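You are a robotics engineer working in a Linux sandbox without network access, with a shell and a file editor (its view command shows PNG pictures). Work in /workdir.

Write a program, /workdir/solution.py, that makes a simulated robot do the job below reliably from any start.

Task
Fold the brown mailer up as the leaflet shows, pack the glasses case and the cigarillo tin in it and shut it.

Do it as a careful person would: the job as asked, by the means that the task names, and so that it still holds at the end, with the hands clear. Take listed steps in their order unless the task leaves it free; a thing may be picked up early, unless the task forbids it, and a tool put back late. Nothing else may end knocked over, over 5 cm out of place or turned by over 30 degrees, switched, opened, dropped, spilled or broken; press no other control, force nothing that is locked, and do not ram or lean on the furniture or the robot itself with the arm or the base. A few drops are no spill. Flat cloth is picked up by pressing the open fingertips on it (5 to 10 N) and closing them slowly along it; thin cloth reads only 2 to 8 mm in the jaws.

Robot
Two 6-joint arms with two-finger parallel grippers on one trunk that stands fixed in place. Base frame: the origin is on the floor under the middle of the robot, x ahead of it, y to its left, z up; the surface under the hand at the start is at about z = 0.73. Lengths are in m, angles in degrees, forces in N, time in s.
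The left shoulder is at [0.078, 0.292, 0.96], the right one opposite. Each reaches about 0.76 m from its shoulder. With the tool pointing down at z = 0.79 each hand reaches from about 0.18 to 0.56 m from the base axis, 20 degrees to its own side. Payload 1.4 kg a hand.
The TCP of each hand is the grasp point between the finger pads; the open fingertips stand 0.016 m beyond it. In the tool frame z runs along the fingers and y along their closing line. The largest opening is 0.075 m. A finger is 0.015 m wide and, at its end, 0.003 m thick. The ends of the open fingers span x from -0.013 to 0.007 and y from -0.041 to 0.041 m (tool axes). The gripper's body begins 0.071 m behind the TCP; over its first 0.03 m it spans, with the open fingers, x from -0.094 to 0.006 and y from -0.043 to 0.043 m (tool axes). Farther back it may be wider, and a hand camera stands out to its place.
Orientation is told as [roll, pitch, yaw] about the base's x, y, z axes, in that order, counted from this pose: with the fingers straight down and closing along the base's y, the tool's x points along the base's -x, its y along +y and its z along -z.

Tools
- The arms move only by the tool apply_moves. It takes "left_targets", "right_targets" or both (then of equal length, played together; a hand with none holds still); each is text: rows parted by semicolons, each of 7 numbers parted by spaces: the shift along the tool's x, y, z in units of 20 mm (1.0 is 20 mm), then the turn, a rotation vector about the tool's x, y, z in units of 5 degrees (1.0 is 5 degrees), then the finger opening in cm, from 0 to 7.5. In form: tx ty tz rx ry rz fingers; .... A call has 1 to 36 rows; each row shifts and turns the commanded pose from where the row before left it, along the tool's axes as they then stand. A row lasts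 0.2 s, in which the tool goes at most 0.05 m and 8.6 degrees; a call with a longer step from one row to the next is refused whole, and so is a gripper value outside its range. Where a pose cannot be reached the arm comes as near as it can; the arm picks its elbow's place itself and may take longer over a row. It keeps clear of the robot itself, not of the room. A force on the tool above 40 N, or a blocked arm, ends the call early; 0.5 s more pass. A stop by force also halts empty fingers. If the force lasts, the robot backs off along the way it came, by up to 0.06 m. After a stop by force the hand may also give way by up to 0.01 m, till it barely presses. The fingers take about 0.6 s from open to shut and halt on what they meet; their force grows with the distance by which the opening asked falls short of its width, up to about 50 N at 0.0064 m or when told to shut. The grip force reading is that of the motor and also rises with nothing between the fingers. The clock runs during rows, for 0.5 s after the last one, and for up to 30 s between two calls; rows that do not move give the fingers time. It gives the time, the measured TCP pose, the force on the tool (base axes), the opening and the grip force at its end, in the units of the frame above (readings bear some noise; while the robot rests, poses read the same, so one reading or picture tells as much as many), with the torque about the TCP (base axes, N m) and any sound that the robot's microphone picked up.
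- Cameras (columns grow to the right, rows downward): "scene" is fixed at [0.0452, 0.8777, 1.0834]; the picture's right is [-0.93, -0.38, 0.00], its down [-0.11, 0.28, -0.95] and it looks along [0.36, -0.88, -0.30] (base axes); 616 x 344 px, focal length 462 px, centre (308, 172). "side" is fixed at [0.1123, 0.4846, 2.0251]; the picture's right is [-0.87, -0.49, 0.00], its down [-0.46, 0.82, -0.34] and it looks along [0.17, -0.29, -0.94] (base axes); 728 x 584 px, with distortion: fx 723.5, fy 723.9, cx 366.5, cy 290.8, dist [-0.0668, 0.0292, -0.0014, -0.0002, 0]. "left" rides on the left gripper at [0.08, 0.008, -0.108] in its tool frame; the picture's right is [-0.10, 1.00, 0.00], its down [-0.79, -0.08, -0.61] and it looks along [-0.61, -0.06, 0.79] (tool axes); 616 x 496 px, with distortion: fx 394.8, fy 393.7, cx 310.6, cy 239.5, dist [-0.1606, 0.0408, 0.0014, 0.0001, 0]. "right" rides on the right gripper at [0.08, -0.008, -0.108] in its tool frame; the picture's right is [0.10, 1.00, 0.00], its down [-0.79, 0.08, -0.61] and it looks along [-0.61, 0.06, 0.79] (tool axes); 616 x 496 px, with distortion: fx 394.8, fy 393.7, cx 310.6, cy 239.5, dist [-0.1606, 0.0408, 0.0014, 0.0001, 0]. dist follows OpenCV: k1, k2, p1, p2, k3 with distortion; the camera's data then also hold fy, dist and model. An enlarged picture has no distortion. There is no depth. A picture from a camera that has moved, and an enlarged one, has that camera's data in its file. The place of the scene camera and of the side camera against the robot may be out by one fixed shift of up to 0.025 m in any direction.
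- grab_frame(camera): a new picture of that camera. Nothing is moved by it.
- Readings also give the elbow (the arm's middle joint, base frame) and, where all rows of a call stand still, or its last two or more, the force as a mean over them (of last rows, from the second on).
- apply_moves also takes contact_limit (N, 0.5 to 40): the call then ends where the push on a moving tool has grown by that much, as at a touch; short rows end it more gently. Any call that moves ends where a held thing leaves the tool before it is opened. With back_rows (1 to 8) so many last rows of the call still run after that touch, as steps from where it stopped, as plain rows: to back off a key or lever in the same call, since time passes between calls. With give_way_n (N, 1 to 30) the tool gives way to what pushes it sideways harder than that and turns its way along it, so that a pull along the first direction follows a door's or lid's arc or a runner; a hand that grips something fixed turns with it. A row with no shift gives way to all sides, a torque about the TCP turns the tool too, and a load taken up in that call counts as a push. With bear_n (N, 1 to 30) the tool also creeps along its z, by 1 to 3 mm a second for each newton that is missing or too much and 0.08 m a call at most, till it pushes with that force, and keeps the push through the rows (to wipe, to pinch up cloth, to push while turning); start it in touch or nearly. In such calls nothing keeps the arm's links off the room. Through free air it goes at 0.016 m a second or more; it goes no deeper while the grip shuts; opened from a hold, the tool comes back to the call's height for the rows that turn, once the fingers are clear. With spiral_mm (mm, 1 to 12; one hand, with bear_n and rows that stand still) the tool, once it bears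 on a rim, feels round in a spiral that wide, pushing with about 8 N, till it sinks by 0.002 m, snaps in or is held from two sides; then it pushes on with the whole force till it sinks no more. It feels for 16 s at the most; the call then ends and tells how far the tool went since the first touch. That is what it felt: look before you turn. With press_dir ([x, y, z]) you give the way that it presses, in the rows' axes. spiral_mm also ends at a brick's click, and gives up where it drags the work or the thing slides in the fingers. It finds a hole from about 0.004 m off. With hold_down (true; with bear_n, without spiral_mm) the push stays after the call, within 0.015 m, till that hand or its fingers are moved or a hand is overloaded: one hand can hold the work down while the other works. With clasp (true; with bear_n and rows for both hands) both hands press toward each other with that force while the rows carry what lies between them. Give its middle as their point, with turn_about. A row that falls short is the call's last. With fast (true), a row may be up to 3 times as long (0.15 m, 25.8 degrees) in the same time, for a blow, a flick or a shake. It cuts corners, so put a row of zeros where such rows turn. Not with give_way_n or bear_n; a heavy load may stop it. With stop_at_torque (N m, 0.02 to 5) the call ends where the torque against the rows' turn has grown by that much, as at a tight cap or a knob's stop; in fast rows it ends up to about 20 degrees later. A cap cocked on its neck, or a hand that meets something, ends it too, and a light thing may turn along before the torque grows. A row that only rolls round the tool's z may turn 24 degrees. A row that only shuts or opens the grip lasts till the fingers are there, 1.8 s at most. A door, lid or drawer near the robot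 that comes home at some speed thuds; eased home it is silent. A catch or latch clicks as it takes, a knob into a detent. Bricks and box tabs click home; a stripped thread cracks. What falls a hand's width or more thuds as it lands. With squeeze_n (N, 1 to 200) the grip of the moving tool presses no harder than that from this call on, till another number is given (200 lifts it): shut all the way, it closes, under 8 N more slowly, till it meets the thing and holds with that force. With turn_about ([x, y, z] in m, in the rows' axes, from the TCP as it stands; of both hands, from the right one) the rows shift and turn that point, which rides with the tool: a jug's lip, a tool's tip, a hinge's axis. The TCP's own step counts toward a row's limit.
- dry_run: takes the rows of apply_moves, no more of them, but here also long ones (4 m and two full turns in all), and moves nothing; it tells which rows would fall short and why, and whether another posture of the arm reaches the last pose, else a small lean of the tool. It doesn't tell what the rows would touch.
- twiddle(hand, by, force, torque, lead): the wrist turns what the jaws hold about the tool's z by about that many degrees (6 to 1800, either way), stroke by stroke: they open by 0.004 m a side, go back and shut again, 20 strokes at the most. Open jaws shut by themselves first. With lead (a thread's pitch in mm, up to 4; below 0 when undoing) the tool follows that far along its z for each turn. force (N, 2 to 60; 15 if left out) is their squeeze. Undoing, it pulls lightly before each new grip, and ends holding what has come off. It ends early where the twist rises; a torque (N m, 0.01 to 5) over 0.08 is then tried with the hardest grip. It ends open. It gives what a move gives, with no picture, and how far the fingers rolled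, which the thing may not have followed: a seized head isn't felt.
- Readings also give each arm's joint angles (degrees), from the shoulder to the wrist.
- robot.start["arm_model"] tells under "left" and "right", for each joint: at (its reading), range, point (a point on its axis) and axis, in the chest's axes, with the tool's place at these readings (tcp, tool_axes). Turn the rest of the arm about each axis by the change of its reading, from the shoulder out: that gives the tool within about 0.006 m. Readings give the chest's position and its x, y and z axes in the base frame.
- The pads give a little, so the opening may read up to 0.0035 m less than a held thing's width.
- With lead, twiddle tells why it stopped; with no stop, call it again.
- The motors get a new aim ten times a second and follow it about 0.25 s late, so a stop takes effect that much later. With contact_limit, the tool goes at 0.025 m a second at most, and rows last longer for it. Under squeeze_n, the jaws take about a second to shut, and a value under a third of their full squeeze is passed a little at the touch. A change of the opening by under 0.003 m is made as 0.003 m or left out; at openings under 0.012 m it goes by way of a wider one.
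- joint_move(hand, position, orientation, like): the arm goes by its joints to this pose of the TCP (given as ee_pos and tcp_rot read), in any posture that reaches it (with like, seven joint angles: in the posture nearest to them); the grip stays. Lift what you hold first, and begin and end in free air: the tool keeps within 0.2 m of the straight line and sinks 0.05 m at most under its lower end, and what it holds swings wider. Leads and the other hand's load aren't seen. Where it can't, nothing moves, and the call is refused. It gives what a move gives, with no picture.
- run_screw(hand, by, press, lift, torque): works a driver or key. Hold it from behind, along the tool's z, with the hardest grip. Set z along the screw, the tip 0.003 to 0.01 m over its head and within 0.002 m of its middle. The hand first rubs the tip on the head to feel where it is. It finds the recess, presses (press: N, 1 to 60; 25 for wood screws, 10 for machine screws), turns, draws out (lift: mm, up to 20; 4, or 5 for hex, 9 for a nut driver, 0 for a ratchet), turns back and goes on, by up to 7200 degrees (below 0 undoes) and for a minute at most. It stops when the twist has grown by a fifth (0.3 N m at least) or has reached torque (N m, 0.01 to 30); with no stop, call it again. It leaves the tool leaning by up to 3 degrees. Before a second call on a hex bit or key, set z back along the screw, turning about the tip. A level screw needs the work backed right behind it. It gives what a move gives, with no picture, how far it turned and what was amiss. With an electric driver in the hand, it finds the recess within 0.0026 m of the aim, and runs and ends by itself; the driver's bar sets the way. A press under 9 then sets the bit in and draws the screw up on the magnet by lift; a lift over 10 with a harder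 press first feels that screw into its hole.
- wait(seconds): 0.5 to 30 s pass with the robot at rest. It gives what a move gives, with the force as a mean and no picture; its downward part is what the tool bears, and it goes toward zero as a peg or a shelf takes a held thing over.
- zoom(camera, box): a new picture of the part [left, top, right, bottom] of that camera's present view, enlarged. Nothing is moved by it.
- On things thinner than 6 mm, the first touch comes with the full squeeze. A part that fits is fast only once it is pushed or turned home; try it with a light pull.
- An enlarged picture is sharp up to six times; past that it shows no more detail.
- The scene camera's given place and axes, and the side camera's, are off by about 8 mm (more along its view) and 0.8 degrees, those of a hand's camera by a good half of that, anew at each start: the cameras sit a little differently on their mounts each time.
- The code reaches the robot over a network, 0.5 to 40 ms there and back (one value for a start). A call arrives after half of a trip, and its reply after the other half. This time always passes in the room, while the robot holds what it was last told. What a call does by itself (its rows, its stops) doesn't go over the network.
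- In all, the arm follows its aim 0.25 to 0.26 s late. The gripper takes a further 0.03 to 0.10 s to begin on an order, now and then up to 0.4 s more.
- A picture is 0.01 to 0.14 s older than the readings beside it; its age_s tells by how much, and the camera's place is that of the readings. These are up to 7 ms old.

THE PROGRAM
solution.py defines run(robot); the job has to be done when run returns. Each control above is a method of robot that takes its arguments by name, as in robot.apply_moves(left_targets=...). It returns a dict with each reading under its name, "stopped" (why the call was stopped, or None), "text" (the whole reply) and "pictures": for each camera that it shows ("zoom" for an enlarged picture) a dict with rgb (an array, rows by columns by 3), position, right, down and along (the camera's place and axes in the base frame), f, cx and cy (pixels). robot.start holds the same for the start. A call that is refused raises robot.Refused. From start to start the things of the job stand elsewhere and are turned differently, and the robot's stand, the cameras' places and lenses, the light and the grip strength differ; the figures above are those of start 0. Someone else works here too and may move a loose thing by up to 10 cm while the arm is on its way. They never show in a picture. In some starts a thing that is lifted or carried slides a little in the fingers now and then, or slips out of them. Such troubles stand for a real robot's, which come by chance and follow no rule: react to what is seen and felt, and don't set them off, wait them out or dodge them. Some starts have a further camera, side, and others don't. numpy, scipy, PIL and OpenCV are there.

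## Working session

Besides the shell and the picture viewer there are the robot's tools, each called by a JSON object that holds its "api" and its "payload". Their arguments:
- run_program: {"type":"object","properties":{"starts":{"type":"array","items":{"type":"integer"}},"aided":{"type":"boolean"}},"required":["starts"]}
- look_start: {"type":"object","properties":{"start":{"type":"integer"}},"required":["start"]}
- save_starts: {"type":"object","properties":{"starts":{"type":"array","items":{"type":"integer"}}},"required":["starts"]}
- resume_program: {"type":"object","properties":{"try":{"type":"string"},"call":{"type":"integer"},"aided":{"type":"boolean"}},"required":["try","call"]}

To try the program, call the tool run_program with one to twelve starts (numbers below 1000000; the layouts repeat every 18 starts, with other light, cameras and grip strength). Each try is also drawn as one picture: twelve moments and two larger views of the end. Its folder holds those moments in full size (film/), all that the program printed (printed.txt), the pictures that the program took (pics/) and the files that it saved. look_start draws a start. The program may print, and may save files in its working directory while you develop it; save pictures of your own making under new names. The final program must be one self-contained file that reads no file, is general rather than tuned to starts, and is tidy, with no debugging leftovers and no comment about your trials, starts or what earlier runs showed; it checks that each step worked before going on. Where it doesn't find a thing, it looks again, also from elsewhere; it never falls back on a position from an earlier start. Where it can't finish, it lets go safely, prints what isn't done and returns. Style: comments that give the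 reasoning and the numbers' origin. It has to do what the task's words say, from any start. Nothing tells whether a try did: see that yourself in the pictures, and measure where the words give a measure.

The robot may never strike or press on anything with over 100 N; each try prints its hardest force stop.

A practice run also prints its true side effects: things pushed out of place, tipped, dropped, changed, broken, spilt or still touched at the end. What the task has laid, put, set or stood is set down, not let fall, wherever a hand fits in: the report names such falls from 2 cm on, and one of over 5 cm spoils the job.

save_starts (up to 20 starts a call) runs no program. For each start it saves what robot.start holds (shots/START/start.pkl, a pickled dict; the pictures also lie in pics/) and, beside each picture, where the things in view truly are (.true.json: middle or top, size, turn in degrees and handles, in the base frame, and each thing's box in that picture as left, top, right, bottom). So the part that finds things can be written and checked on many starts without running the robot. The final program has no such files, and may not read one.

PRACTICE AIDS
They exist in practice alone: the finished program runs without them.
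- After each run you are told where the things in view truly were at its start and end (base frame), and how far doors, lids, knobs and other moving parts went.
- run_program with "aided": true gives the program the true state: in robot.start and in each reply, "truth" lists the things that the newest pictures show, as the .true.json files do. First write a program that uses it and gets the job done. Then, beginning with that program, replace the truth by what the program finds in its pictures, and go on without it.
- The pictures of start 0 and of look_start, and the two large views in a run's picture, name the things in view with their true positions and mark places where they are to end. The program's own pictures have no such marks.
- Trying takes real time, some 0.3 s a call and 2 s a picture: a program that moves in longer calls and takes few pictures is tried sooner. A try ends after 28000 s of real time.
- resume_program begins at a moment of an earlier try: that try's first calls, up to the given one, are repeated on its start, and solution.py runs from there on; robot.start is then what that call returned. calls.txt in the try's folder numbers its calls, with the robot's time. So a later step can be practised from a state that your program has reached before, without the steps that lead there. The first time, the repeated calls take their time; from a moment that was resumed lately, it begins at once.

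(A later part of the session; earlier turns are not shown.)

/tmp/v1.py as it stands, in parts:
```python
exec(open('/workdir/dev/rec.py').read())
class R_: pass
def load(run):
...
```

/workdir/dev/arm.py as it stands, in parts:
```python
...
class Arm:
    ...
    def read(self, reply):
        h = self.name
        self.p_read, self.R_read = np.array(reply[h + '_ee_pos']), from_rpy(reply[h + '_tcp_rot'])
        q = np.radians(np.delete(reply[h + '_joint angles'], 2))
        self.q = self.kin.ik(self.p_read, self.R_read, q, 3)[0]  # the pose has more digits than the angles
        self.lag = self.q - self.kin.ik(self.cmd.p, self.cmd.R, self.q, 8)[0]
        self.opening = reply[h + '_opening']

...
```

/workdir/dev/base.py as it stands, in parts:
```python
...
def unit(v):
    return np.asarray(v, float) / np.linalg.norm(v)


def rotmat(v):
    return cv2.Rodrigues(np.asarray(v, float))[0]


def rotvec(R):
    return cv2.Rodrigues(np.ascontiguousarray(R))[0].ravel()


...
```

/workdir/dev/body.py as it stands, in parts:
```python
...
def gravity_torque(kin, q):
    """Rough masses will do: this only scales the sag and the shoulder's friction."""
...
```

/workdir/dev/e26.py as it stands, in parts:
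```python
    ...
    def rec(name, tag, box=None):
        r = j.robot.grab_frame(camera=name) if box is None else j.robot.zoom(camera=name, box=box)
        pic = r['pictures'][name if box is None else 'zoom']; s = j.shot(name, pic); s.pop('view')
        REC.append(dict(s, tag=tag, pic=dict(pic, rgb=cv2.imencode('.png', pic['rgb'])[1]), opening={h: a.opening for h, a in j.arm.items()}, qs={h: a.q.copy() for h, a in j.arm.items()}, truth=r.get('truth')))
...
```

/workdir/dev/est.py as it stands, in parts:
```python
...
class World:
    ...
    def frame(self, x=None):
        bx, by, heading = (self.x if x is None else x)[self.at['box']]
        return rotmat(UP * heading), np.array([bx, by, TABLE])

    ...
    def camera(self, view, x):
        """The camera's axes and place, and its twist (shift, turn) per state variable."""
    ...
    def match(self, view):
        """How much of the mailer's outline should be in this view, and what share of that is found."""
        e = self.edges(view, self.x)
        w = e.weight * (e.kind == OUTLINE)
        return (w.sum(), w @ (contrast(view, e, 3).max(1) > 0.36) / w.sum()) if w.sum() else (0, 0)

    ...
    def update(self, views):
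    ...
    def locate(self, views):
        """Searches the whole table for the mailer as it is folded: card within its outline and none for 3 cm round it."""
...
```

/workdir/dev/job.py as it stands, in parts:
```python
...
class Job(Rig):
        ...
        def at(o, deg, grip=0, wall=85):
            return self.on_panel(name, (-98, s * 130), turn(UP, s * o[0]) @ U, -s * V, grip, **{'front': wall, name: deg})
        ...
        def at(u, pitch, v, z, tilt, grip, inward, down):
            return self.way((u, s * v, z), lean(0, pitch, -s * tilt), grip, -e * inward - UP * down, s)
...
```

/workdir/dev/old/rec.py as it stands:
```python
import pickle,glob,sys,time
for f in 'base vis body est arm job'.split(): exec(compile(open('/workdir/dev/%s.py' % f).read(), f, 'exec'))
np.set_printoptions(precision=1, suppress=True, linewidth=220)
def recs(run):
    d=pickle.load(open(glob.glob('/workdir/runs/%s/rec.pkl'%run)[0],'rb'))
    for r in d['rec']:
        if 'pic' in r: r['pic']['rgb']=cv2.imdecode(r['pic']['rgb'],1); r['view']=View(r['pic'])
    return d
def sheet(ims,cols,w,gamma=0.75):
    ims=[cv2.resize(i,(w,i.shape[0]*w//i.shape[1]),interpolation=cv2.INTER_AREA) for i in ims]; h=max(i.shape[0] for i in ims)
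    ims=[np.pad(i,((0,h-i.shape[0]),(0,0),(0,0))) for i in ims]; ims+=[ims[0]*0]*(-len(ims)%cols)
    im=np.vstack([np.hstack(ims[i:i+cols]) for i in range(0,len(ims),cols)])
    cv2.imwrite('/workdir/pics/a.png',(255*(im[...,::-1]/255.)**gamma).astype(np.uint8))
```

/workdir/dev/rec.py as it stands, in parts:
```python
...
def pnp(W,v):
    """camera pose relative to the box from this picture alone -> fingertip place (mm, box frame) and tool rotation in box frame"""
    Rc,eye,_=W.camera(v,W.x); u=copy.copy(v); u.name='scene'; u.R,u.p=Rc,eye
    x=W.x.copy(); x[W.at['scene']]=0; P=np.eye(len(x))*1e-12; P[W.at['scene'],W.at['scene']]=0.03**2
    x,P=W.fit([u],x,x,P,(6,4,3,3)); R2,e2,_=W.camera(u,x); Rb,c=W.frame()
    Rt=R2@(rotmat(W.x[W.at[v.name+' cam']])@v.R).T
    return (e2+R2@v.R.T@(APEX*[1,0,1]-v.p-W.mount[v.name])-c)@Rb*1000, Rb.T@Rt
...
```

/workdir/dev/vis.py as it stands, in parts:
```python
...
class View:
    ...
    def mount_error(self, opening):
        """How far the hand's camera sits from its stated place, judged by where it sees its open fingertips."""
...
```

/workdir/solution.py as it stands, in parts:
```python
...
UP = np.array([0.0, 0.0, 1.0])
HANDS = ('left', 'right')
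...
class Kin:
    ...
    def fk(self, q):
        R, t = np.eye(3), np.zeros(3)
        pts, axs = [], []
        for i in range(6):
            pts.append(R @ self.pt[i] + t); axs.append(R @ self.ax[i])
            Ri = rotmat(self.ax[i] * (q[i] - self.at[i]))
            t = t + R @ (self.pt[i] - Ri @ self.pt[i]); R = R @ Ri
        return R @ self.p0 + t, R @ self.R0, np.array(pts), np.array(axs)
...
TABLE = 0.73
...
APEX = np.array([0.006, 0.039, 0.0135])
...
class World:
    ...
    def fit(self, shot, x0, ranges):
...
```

View /workdir/pics/a.png

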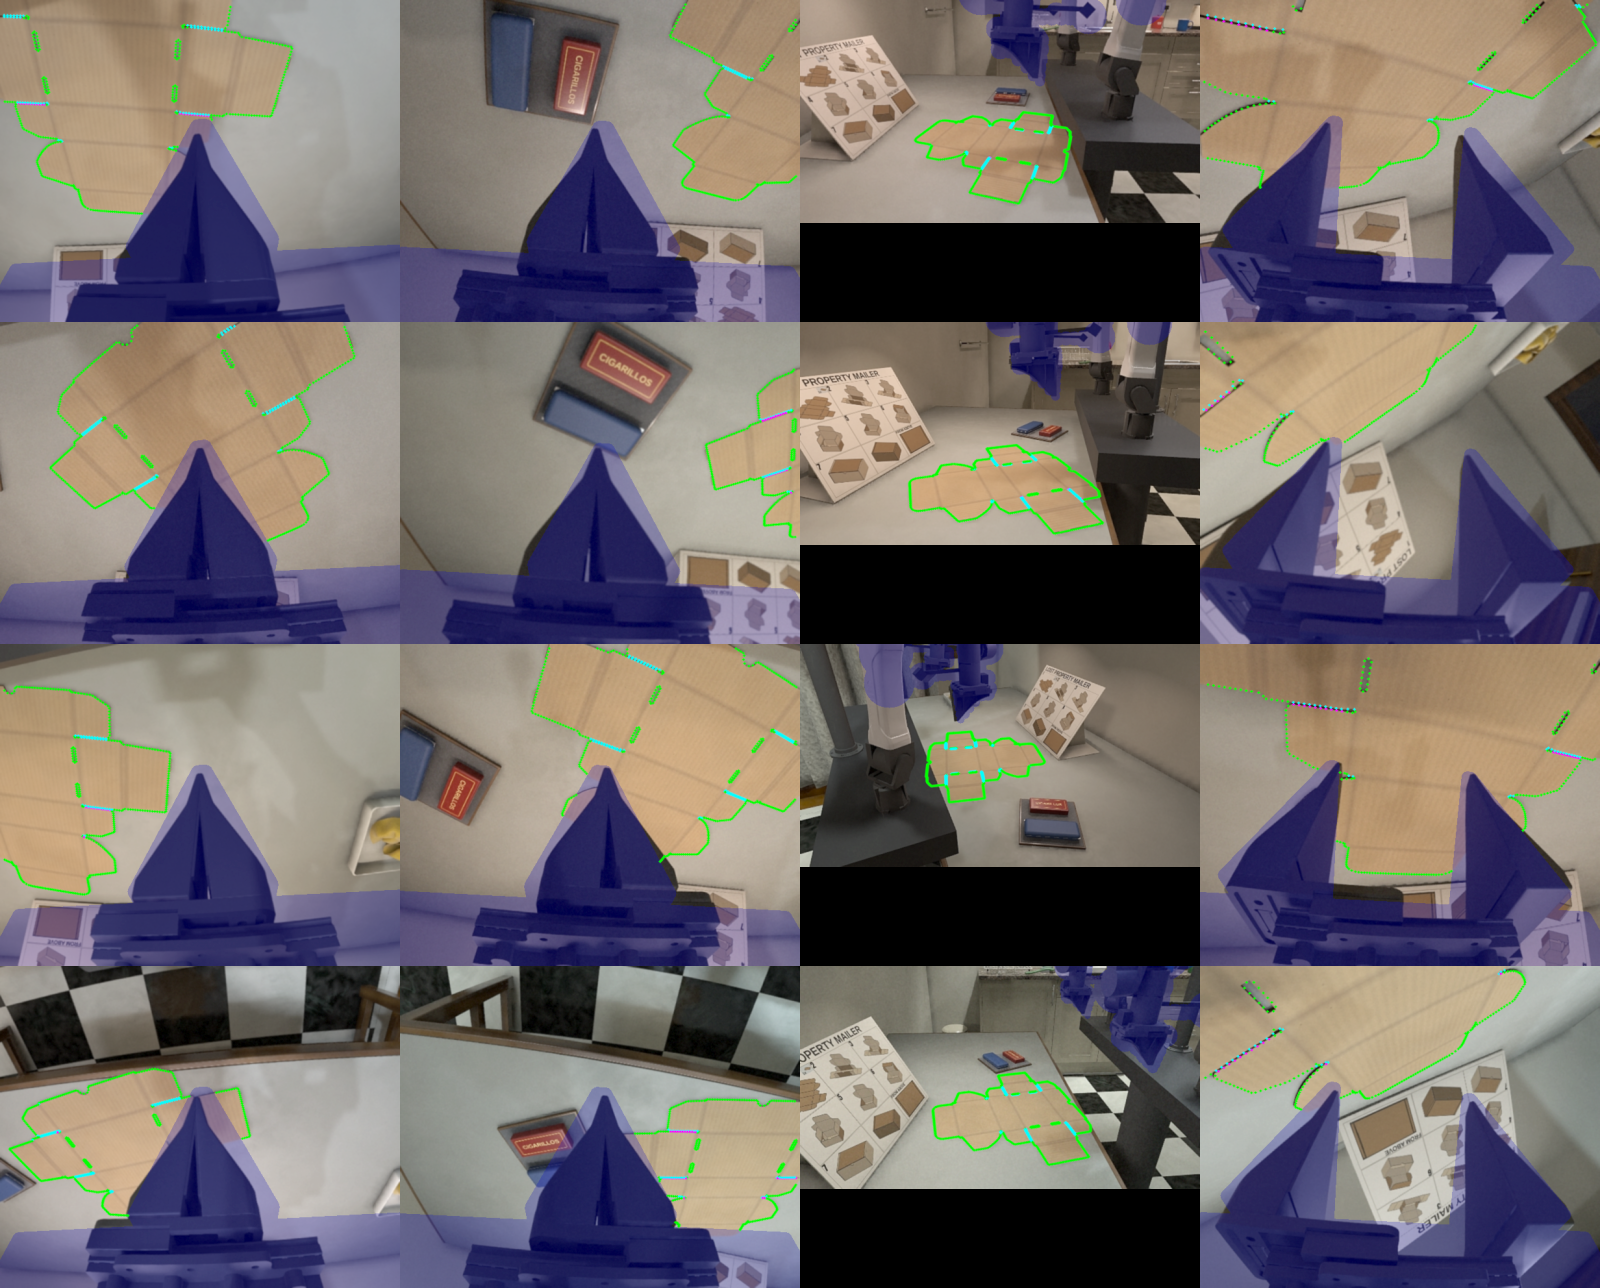

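```bash
cd /workdir/dev; cat > /tmp/v3.py <<'EOF'
exec(open('/tmp/v1.py').read().split("if __name__")[0])
D={}
for s in '18 19 29 34'.split():
    j,d,mk,T=load('047_start'+s); W=j.world
    vs=[mk(r) for r in d['rec']]; W.locate(vs[:5])
    Rb0=rotmat(UP*T[2]); c0=np.r_[T[:2],TABLE]
    for v in vs:
        if v.name not in HANDS: continue
        W.update([v])
        Rc,eye,_=W.camera(v,W.x); u=copy.copy(v); u.name='scene'; u.R,u.p=Rc,eye
        x=W.x.copy(); k=W.at['scene']; x[k]=0; P=np.eye(len(x))*1e-12; P[k,k]=0.1**2
        x,P=W.fit([u],x,x,P,(10,8,6,4,3,3,3)); R2,e2,_=W.camera(u,x); Rb,c=W.frame()
        M=Rb0@Rb.T; G=np.kron(np.eye(2),M)
        W2=copy.copy(W); W2.x=x
        D.setdefault((s,v.name),[]).append(dict(R=M@R2,p=c0+M@(e2-c),C=G@P[np.ix_(k,k)]@G.T,q=v.q,bend=v.bend,vR=v.R,vp=v.p,kin=vars(W.kin[v.name]),mount=v.mount_error(v.opening) if v.opening>0.06 else None,m=W2.match(u)))
pickle.dump(D,open('/tmp/pnp.pkl','wb'))
EOF
python3 /tmp/v3.py; cat > /tmp/v4.py <<'EOF'
exec(open('/workdir/dev/rec.py').read())
from scipy.optimize import least_squares
D=pickle.load(open('/tmp/pnp.pkl','rb'))
deg=np.radians
def run(name,off=2,sag=1,camr=.5,camp=5,bp=0,br=0,link=0,mount=1,verbose=0):
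    out=[]
    for key,L in D.items():
        K=object.__new__(Kin); vars(K).update(L[0]['kin'])
        sd=np.r_[deg([off]*6),deg([.1,.2,.7,.7])*sag,deg([camr]*3),[camp/1e3]*3,[bp/1e3]*3,deg([br]*3),[link/1e3]*6]
        m=[o['mount'] for o in L if o['mount'] is not None]; m=np.median(m,0)
        def res(z,show=0):
            x=z*sd; r=[z]
            for o in L:
                tau=gravity_torque(K,o['q'])-[0,8,4.5,0,0,0]
                q=o['q']+o['bend']+x[:6]+tau*np.r_[0,x[6:10]+deg([0,.1,1,1]),0]
                p,R,pts,axs=K.fk(q); Rz=lambda i: np.array([unit(pts[i+1]-pts[i]),axs[i],np.cross(unit(pts[i+1]-pts[i]),axs[i])]).T
                Dm=rotmat(x[10:13]); tips=APEX*[1,0,1]
                eye=p+R@tips+R@Dm@(o['vp']+x[13:16]-tips)+Rz(1)@x[22:25]+Rz(2)@x[25:28]; Rc=R@Dm@o['vR']
                Bm=rotmat(x[19:22]); eye=pts[0]+Bm@(eye-pts[0])+x[16:19]; Rc=Bm@Rc
                e=np.r_[o['p']-eye,rotvec(o['R']@Rc.T)]
                A=np.vstack([np.cross(axs,eye-pts).T,axs.T])*deg([.15,.2,.2,.3,.35,.35])
                r.append(np.linalg.solve(np.linalg.cholesky(o['C']+A@A.T),e))
                if show: print('    ',e[:3]*1e3,np.degrees(e[3:]),np.sqrt(np.diag(o['C']))*np.repeat([1e3,57.3],3),np.degrees(o['q']).round(),'%.2f'%o['m'][1])
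            r.append((x[13:16]-m)/0.0007*mount)
            return np.concatenate(r)
        f=least_squares(res,np.zeros(len(sd))); out.append(2*f.cost)
        if verbose and key in verbose: x=f.x*sd; print(key,np.degrees(x[:13]),x[13:16]*1e3,m*1e3,x[16:19]*1e3,np.degrees(x[19:22]),x[22:]*1e3); res(f.x,1)
    print(name,np.array(out))
run('base',verbose=[('29','left'),('19','right')])
run('nomount',mount=0); run('camr',camr=2); run('bp',bp=5); run('br',br=1); run('link',link=3); run('sag',sag=3); run('off',off=4)
EOF
python3 /tmp/v4.py
```

```text
('19', 'right') [ 0.8 -0.9  2.  -3.2  1.   1.7  0.1  0.1 -0.4  0.1  0.2 -0.1 -0. ] [-1.5  3.7  2.5] [-2.1  3.6  3.2] [0. 0. 0.] [0. 0. 0.] [0. 0. 0. 0. 0. 0.]
     [-5.4  0.9  2.6] [ 0.6  0.2 -0.5] [11.   7.6 18.7  1.6  1.3  0.6] [ 35.   5.  84.  73. 102.  34.] 0.98
     [-3.3  5.   2.6] [ 0.1  0.2 -1. ] [3.6 3.9 4.7 0.6 0.5 0.3] [ 37.   7. 100.  74.  90.  37.] 0.92
     [-2.2 -0.8 -0.6] [-0.3 -0.5 -0.5] [5.5 2.5 2.2 0.4 0.3 0.8] [57. 62. 43. 30. 90. -0.] 0.95
     [-1.3  0.5  0.8] [-0.2 -0.6 -0.4] [1.3 1.4 1.5 0.2 0.2 0.3] [ 61.  49.  93. -19.  93. -53.] 0.90
     [-0.9 -0.2 -1.6] [-0.3 -0.6 -0.3] [1.9 1.1 1.8 0.2 0.3 0.3] [56. 60. 71. -9. 87. 48.] 0.97
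('29', 'left') [-1.9  5.1 -6.2  6.6 -0.6 -1.8 -0.5  0.   0.6 -0.1 -1.5  0.3  0.7] [ 2.3 -0.1 -2. ] [ 3.1  1.3 -1. ] [0. 0. 0.] [0. 0. 0.] [0. 0. 0. 0. 0. 0.]
     [ -3.6 -14.6  -6.5] [ 0.2 -1.8  0.2] [4.5 3.8 5.2 0.6 0.6 0.2] [-7. -8. 97. 71. 87. -7.] 0.96
     [ -0.7 -13.   -6.6] [ 0.6 -1.3 -0.2] [2.2 2.3 2.  0.3 0.3 0.2] [ -8.  -6. 113.  74.  90.  -8.] 0.98
     [ 1.  -0.3  4.3] [ 1.4  0.8 -0. ] [1.1 1.5 1.3 0.3 0.2 0.1] [31. 37. 79. 65. 90. -0.] 0.99
     [3.8 5.5 3.5] [0.2 0.1 0. ] [0.6 0.5 0.7 0.2 0.1 0.1] [ 35.  15. 126.  19.  92. -49.] 0.97
     [-0.8  1.4  1.5] [ 1.  -0.2  0.1] [1.3 1.4 1.5 0.2 0.4 0.2] [ 31.  31. 100.  39.  89.  45.] 1.00
base [ 30.9  38.1  24.2  32.2 293.8   8.4  12.3  27. ]
nomount [ 29.1  32.7  20.7  23.4 262.1   8.3  11.7  21.2]
camr [ 30.1  36.8  20.8  32.  274.5   8.1  11.7  25.4]
bp [20.9 22.8 10.7 15.7 54.8  6.7  8.7 12.8]
br [ 29.2  19.9  23.4  21.5 217.5   7.5  11.3  19.5]
link [ 28.   28.6  20.9  17.  251.1   7.9  10.4  16.3]
sag [ 27.1  34.8  17.7  30.2 257.9   7.8  11.5  26. ]
off [ 24.6  31.5  21.9  28.2 271.2   7.2  11.2  20.2]
```

```bash
cd /workdir/dev; sed -i '/^run(/d' /tmp/v4.py; cat > /tmp/v5.py <<'EOF'
exec(open('/tmp/v4.py').read().replace("x[22:]*1e3); res(f.x,1)","x[22:]*1e3)"))
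run('bp10',bp=10,verbose=list(D)); run('bp10 br',bp=10,br=1);  run('bp10 br.5',bp=10,br=.5); run('bp10 link',bp=10,link=3); run('bp10 camr',bp=10,camr=1.5); run('bp20',bp=20)
EOF
python3 /tmp/v5.py; python3 - <<'EOF'
import pickle,numpy as np
for s in (18,19,29,34):
    d=pickle.load(open('/workdir/runs/047_start%d/rec.pkl'%s,'rb'))['start']
    print(s,d['chest position'],d['chest axes'],[np.array(d['arm_model'][h]['point'][0]) for h in ('left','right')],[np.array(d['arm_model'][h]['axis'][0]) for h in ('left','right')])
EOF
```

```text
('18', 'left') [ 0.5 -0.6  0.5 -3.1  2.1 -2.7  0.   0.  -0.3  0.   0.2  0.3  0.1] [-0.7  1.9 10. ] [-0.1  1.7 10.1] [-11.3  -4.3  -0.7] [0. 0. 0.] [0. 0. 0. 0. 0. 0.]
('18', 'right') [ 0.9 -0.1  0.1 -2.8  3.5  1.6  0.1 -0.  -0.1  0.1  0.2 -0.4 -0.1] [ 4.   4.4 -3.2] [ 3.5  4.1 -3.2] [-9.6  6.4 -0.3] [0. 0. 0.] [0. 0. 0. 0. 0. 0.]
('19', 'left') [ 0.1 -0.2  0.5  2.2  0.3  0.4 -0.   0.  -0.2  0.  -0.1  0.3 -0.1] [0.3 0.6 1.5] [0.5 0.5 1.5] [13.1 -2.5 -2.6] [0. 0. 0.] [0. 0. 0. 0. 0. 0.]
('19', 'right') [-0.4  0.6  0.2 -3.1  0.5  0.9  0.   0.  -0.1  0.1  0.3 -0.1 -0. ] [-2.   3.7  2.9] [-2.1  3.6  3.2] [-13.1   1.7   2.7] [0. 0. 0.] [0. 0. 0. 0. 0. 0.]
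('29', 'left') [ 0.3 -0.1  0.7  6.   0.8 -0.2 -0.  -0.  -0.1 -0.  -0.5 -0.1  0.1] [ 3.1  1.1 -0.9] [ 3.1  1.3 -1. ] [29.7 -3.6 -3.2] [0. 0. 0.] [0. 0. 0. 0. 0. 0.]
('29', 'right') [-0.2 -0.   0.6  0.1 -0.1 -2.3 -0.  -0.  -0.2 -0.   0.   0.1 -0.1] [ 0.9 -3.1 -4.6] [ 0.9 -3.  -4.7] [2.9 3.5 0.3] [0. 0. 0.] [0. 0. 0. 0. 0. 0.]
('34', 'left') [ 0.2 -0.1  0.3 -1.8  0.6  0.1  0.  -0.  -0.2 -0.   0.3  0.3 -0. ] [ 5.5  3.5 -3.9] [ 5.6  3.5 -3.9] [-4.7 -1.8  2.5] [0. 0. 0.] [0. 0. 0. 0. 0. 0.]
('34', 'right') [ 0.7  0.1 -0.1  1.5  4.  -2.1  0.   0.  -0.2 -0.   0.3 -0.  -0.1] [ 1.3 -1.6  0.8] [ 1.3 -1.5  0.8] [ 3.9  8.9 -1.8] [0. 0. 0.] [0. 0. 0. 0. 0. 0.]
bp10 [17.7 19.6  6.5 11.5 30.9  6.2  8.  10.4]
bp10 br [17.6 12.6  6.4  9.4 28.6  5.6  7.9  8. ]
bp10 br.5 [17.6 15.2  6.4 10.3 29.4  5.8  8.   8.9]
bp10 link [16.5 18.   6.2 10.6 27.8  6.   7.6 10.1]
bp10 camr [17.  18.6  5.9 11.1 29.5  6.1  7.1 10. ]
bp20 [16.4 18.5  5.  10.1 23.8  6.   7.7  9.6]
18 [-0.0, 0.0001, 0.9598] [[1.0, 0.0, 0.0], [0.0, 1.0, 0.0], [0.0, 0.0, 1.0]] [array([ 0.06  ,  0.3   , -0.0409]), array([ 0.06  , -0.3   , -0.0409])] [array([ 0.,  0., -1.]), array([0., 0., 1.])]
19 [0.0001, -0.0001, 0.9601] [[1.0, 0.0, 0.0], [0.0, 1.0, 0.0], [0.0, 0.0, 1.0]] [array([ 0.06  ,  0.3   , -0.0409]), array([ 0.06  , -0.3   , -0.0409])] [array([ 0.,  0., -1.]), array([0., 0., 1.])]
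29 [0.0001, 0.0, 0.9601] [[1.0, 0.0, 0.0], [0.0, 1.0, 0.0], [0.0, 0.0, 1.0]] [array([ 0.06  ,  0.3   , -0.0409]), array([ 0.06  , -0.3   , -0.0409])] [array([ 0.,  0., -1.]), array([0., 0., 1.])]
34 [-0.0001, 0.0001, 0.9597] [[1.0, 0.0, 0.0], [0.0, 1.0, 0.0], [0.0, 0.0, 1.0]] [array([ 0.06  ,  0.3   , -0.0409]), array([ 0.06  , -0.3   , -0.0409])] [array([ 0.,  0., -1.]), array([0., 0., 1.])]
```

```bash
cd /workdir/dev; cat > /tmp/v6.py <<'EOF'
exec(open('/workdir/dev/rec.py').read())
from scipy.optimize import least_squares
D=pickle.load(open('/tmp/pnp.pkl','rb'))
deg=np.radians
def run(name,off=(.5,.5,.5,2.8,2.2,2),sag=1,camr=.5,camp=5,bp=3,local=0,verbose=0,ref='at',pl=1):
    out=[]
    for key,L in D.items():
        K=object.__new__(Kin); vars(K).update(L[0]['kin'])
        sd=np.r_[deg(off),deg([.1,.2,.7,.7])*sag,deg([camr]*3),[camp/1e3]*3,[bp/1e3]*3]
        m=[o['mount'] for o in L if o['mount'] is not None]; m=np.median(m,0)
        def res(z,show=0):
            x=z*sd; r=[z]
            for o in L:
                tau=gravity_torque(K,o['q'])-[0,8,4.5,0,0,0]
                q=o['q']+o['bend']+x[:6]+tau*np.r_[0,x[6:10]+deg([0,.1,.8,1]),0]
                p,R,pts,axs=K.fk(q); w=x[:6]*([0,0,0,1,1,1] if ref!='all' else 1)
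                p=p+local*(K.fk(q-w)[0]-p)+(1-local)*(K.fk(K.at)[0]-K.fk(K.at+w)[0])+x[16:19]
                Dm=rotmat(x[10:13]); tips=APEX*[1,0,1]
                eye=p+R@tips+R@Dm@(o['vp']+x[13:16]-tips); Rc=R@Dm@o['vR']
                e=np.r_[o['p']-eye,rotvec(o['R']@Rc.T)]
                A=np.vstack([np.cross(axs,eye-pts).T,axs.T])*deg([.15,.2,.2,.3,.35,.35])*pl
                r.append(np.linalg.solve(np.linalg.cholesky(o['C']+A@A.T),e))
            r.append((x[13:16]-m)/0.0007)
            return np.concatenate(r)
        f=least_squares(res,np.zeros(len(sd))); out.append(2*f.cost)
        if verbose: x=f.x*sd; print(key,np.degrees(x[:13]),x[16:19]*1e3,np.degrees(K.at).round())
    print(name,np.array(out),np.sum(out))
run('const',verbose=1); run('local',local=1,verbose=1); run('half',local=.5); run('const all',ref='all'); run('const bp1',bp=1); run('local bp1',bp=1,local=1); run('const pl.3',pl=.3); run('local pl.3',pl=.3,local=1)
EOF
python3 /tmp/v6.py
```

```text
('18', 'left') [ 0.2 -0.  -0.  -3.3  2.  -3.  -0.   0.  -0.2  0.   0.2  0.3  0.1] [ 0.9 -1.5 -1.7] [16. 13. 94. 73. 90. 15.]
('18', 'right') [ 0.5 -0.1  0.3 -3.   3.3  1.4  0.1 -0.   0.1  0.1  0.3 -0.5 -0.2] [-4.1 -4.5  0.6] [-26.  25.  82.  72.  91. -26.]
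('19', 'left') [ 0.1 -0.   0.1  2.4  0.3  0.4 -0.   0.  -0.2  0.  -0.1  0.2 -0.1] [ 1.8 -1.3 -1.2] [ 6. -0. 97. 83. 90.  5.]
('19', 'right') [ 0.1  0.4 -0.1 -2.5  0.8  1.2  0.1  0.  -0.3  0.1  0.2  0.   0. ] [-1.2  6.  -0.8] [48. 24. 77. 78. 90. 47.]
('29', 'left') [ 0.7 -0.1  0.1  6.8  0.8  0.2 -0.  -0.  -0.1 -0.  -0.5 -0.1  0.1] [ 2.6 -6.5  0.6] [-17.  27.  80.  73.  91. -16.]
('29', 'right') [-0.1  0.1  0.2  0.4 -0.  -2.2 -0.  -0.  -0.2 -0.   0.   0.1 -0.1] [ 1.   0.4 -0.1] [ 5.  0. 96. 84. 90.  5.]
('34', 'left') [-0.  -0.   0.1 -1.7  0.5 -0.1  0.  -0.  -0.1 -0.   0.2  0.3  0. ] [-0.5  1.8  1.3] [-35.   5. 102.  73.  90. -34.]
('34', 'right') [ 0.7 -0.1  0.3  1.2  3.9 -2.1  0.   0.   0.1 -0.   0.3 -0.  -0.1] [-5.2  1.1  0.9] [-34.  24.  84.  71.  90. -34.]
const [15.4 23.   5.3 17.6 25.5  6.6  8.1 14.8] 116.33195517107157
('18', 'left') [ 0.2 -0.1 -0.2 -2.6  2.1 -2.8  0.1  0.1 -0.   0.   0.2  0.2  0.1] [-2.3  1.2 -1.5] [16. 13. 94. 73. 90. 15.]
('18', 'right') [ 0.8  0.  -0.5 -2.1  3.6  1.4  0.1 -0.1 -0.4  0.1  0.2 -0.3  0. ] [ 1.5  6.6 -0.1] [-26.  25.  82.  72.  91. -26.]
('19', 'left') [ 0.4 -0.   0.3  1.9  0.4  0.8 -0.1 -0.  -0.4  0.  -0.1  0.4 -0.1] [ 3.4 -2.8 -1.2] [ 6. -0. 97. 83. 90.  5.]
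('19', 'right') [ 0.3  0.1 -0.  -2.1  0.9  1.4  0.   0.  -0.4  0.1  0.3 -0.   0.1] [-1.8  2.5  2.3] [48. 24. 77. 78. 90. 47.]
('29', 'left') [-0.9  0.1  1.7  4.6  0.5 -1.5 -0.2 -0.  -0.2 -0.1 -0.5 -0.2  0.1] [12.6 -1.1  3.4] [-17.  27.  80.  73.  91. -16.]
('29', 'right') [-0.1  0.1  0.1  0.5  0.1 -2.1 -0.  -0.  -0.2 -0.  -0.2  0.1 -0.1] [ 1.5  0.1 -0.6] [ 5.  0. 96. 84. 90.  5.]
('34', 'left') [ 0.3 -0.1 -0.  -1.4  0.6  0.2  0.  -0.  -0.1 -0.   0.3  0.4 -0. ] [ 0.5 -0.   1.5] [-35.   5. 102.  73.  90. -34.]
('34', 'right') [ 0.3  0.  -0.1  1.7  3.7 -2.3  0.1 -0.  -0.3 -0.   0.3 -0.2 -0.1] [ 4.1 -0.7 -3.4] [-34.  24.  84.  71.  90. -34.]
local [ 43.4  30.6  19.   27.7 134.7   9.2  10.5  28.7] 303.8240132411326
half [24.6 16.6 10.  20.  61.4  7.5  8.6 13.6] 162.3953932839213
const all [15.6 19.5  5.2 18.1 29.9  6.7  7.9 13.9] 116.69304205332918
const bp1 [17.2 34.7  7.4 25.3 40.1  6.9  9.4 21.6] 162.5386497190137
local bp1 [ 45.2  43.2  24.7  30.3 188.    9.9  11.   35.6] 387.97451962340165
const pl.3 [22.9 48.8 13.4 34.6 52.1 16.1 15.5 22.2] 225.62630407323581
local pl.3 [ 79.3  55.9  49.1  54.  359.4  23.3  21.4  51.6] 693.9173447173753
```

```bash
cd /workdir/dev; sed -i '/^run(/d; s/(K.fk(K.at)\[0\]-K.fk(K.at+w)\[0\])/(K.fk(qr)[0]-K.fk(qr+w)[0])/; s/        sd=np.r_/        pr=np.array(at)*[1,SIDE[key[1]],1]; qr=K.ik(pr,R0,K.guess(pr))[0]\n        sd=np.r_/; s/ref=.at.,pl=1/ref="at",pl=1,at=(.35,.3,.9)/' /tmp/v6.py; cat > /tmp/v7.py <<'EOF'
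exec(open('/tmp/v6.py').read())
for at in ((.35,.3,.9),(.35,.2,.9),(.35,.1,.9),(.45,.3,.8),(.45,.2,.8),(.3,.2,1.0)):
    run(str(at),at=at,bp=1.5)
run('a',at=(.35,.25,.9),bp=1.5,verbose=1,ref='all'); run('b',at=(.35,.25,.9),bp=1.5,off=(.2,.2,.2,2.8,2.2,2))
EOF
python3 /tmp/v7.py
```

```text
(0.35, 0.3, 0.9) [15.6 17.7  7.2 10.1 19.5  6.8  8.1 11.8] 96.85285491681623
(0.35, 0.2, 0.9) [16.8 20.5  6.5 13.  29.6  6.8  9.1 11.3] 113.55950622879084
(0.35, 0.1, 0.9) [21.6 28.2  9.  17.3 53.9  6.8 10.3 13. ] 159.89520032235748
(0.45, 0.3, 0.8) [15.6 17.7  7.2 10.1 19.5  6.8  8.1 11.8] 96.85107671009771
(0.45, 0.2, 0.8) [16.1 19.2  6.3 12.1 25.5  6.8  8.8 11.2] 105.98320556334103
(0.3, 0.2, 1.0) [17.5 21.7  6.8 13.7 33.3  6.8  9.3 11.4] 120.42920368725703
('18', 'left') [ 0.1 -0.2  0.  -3.3  2.  -3.1 -0.   0.  -0.2  0.   0.1  0.3  0.1] [ 0.5 -0.6 -0.9] [16. 13. 94. 73. 90. 15.]
('18', 'right') [ 0.2  0.5 -0.  -3.2  3.3  1.1  0.1 -0.  -0.1  0.1  0.2 -0.4 -0.1] [ 0.2  1.5 -1.1] [-26.  25.  82.  72.  91. -26.]
('19', 'left') [ 0.1 -0.2  0.3  2.5  0.3  0.4 -0.   0.  -0.3  0.  -0.1  0.2 -0.1] [ 1.1 -0.6 -0.9] [ 6. -0. 97. 83. 90.  5.]
('19', 'right') [-0.2  0.6  0.1 -3.   0.6  1.   0.1  0.1 -0.1  0.1  0.3 -0.1 -0. ] [-0.4  0.3 -1.3] [48. 24. 77. 78. 90. 47.]
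('29', 'left') [ 0.3 -0.2  0.4  6.6  0.7 -0.1 -0.  -0.  -0.1 -0.  -0.6 -0.3  0.2] [0.8 1.3 0.7] [-17.  27.  80.  73.  91. -16.]
('29', 'right') [-0.1  0.1  0.2  0.3 -0.1 -2.2 -0.  -0.  -0.2 -0.   0.   0.1 -0.1] [ 0.1  0.  -0.9] [ 5.  0. 96. 84. 90.  5.]
('34', 'left') [ 0.2 -0.   0.2 -1.7  0.6  0.   0.  -0.  -0.2 -0.   0.3  0.4 -0. ] [ 0.7 -1.5  0.3] [-35.   5. 102.  73.  90. -34.]
('34', 'right') [ 0.6  0.1 -0.   1.4  3.9 -2.1  0.   0.1 -0.  -0.   0.3 -0.1 -0.1] [-0.8 -0.5 -0.5] [-34.  24.  84.  71.  90. -34.]
a [15.6 20.4  6.1 12.1 20.   7.   9.4 10.5] 101.16784111923032
b [15.8 20.5  6.6 13.6 22.2  7.2  9.3 13.4] 108.58170769387237
```

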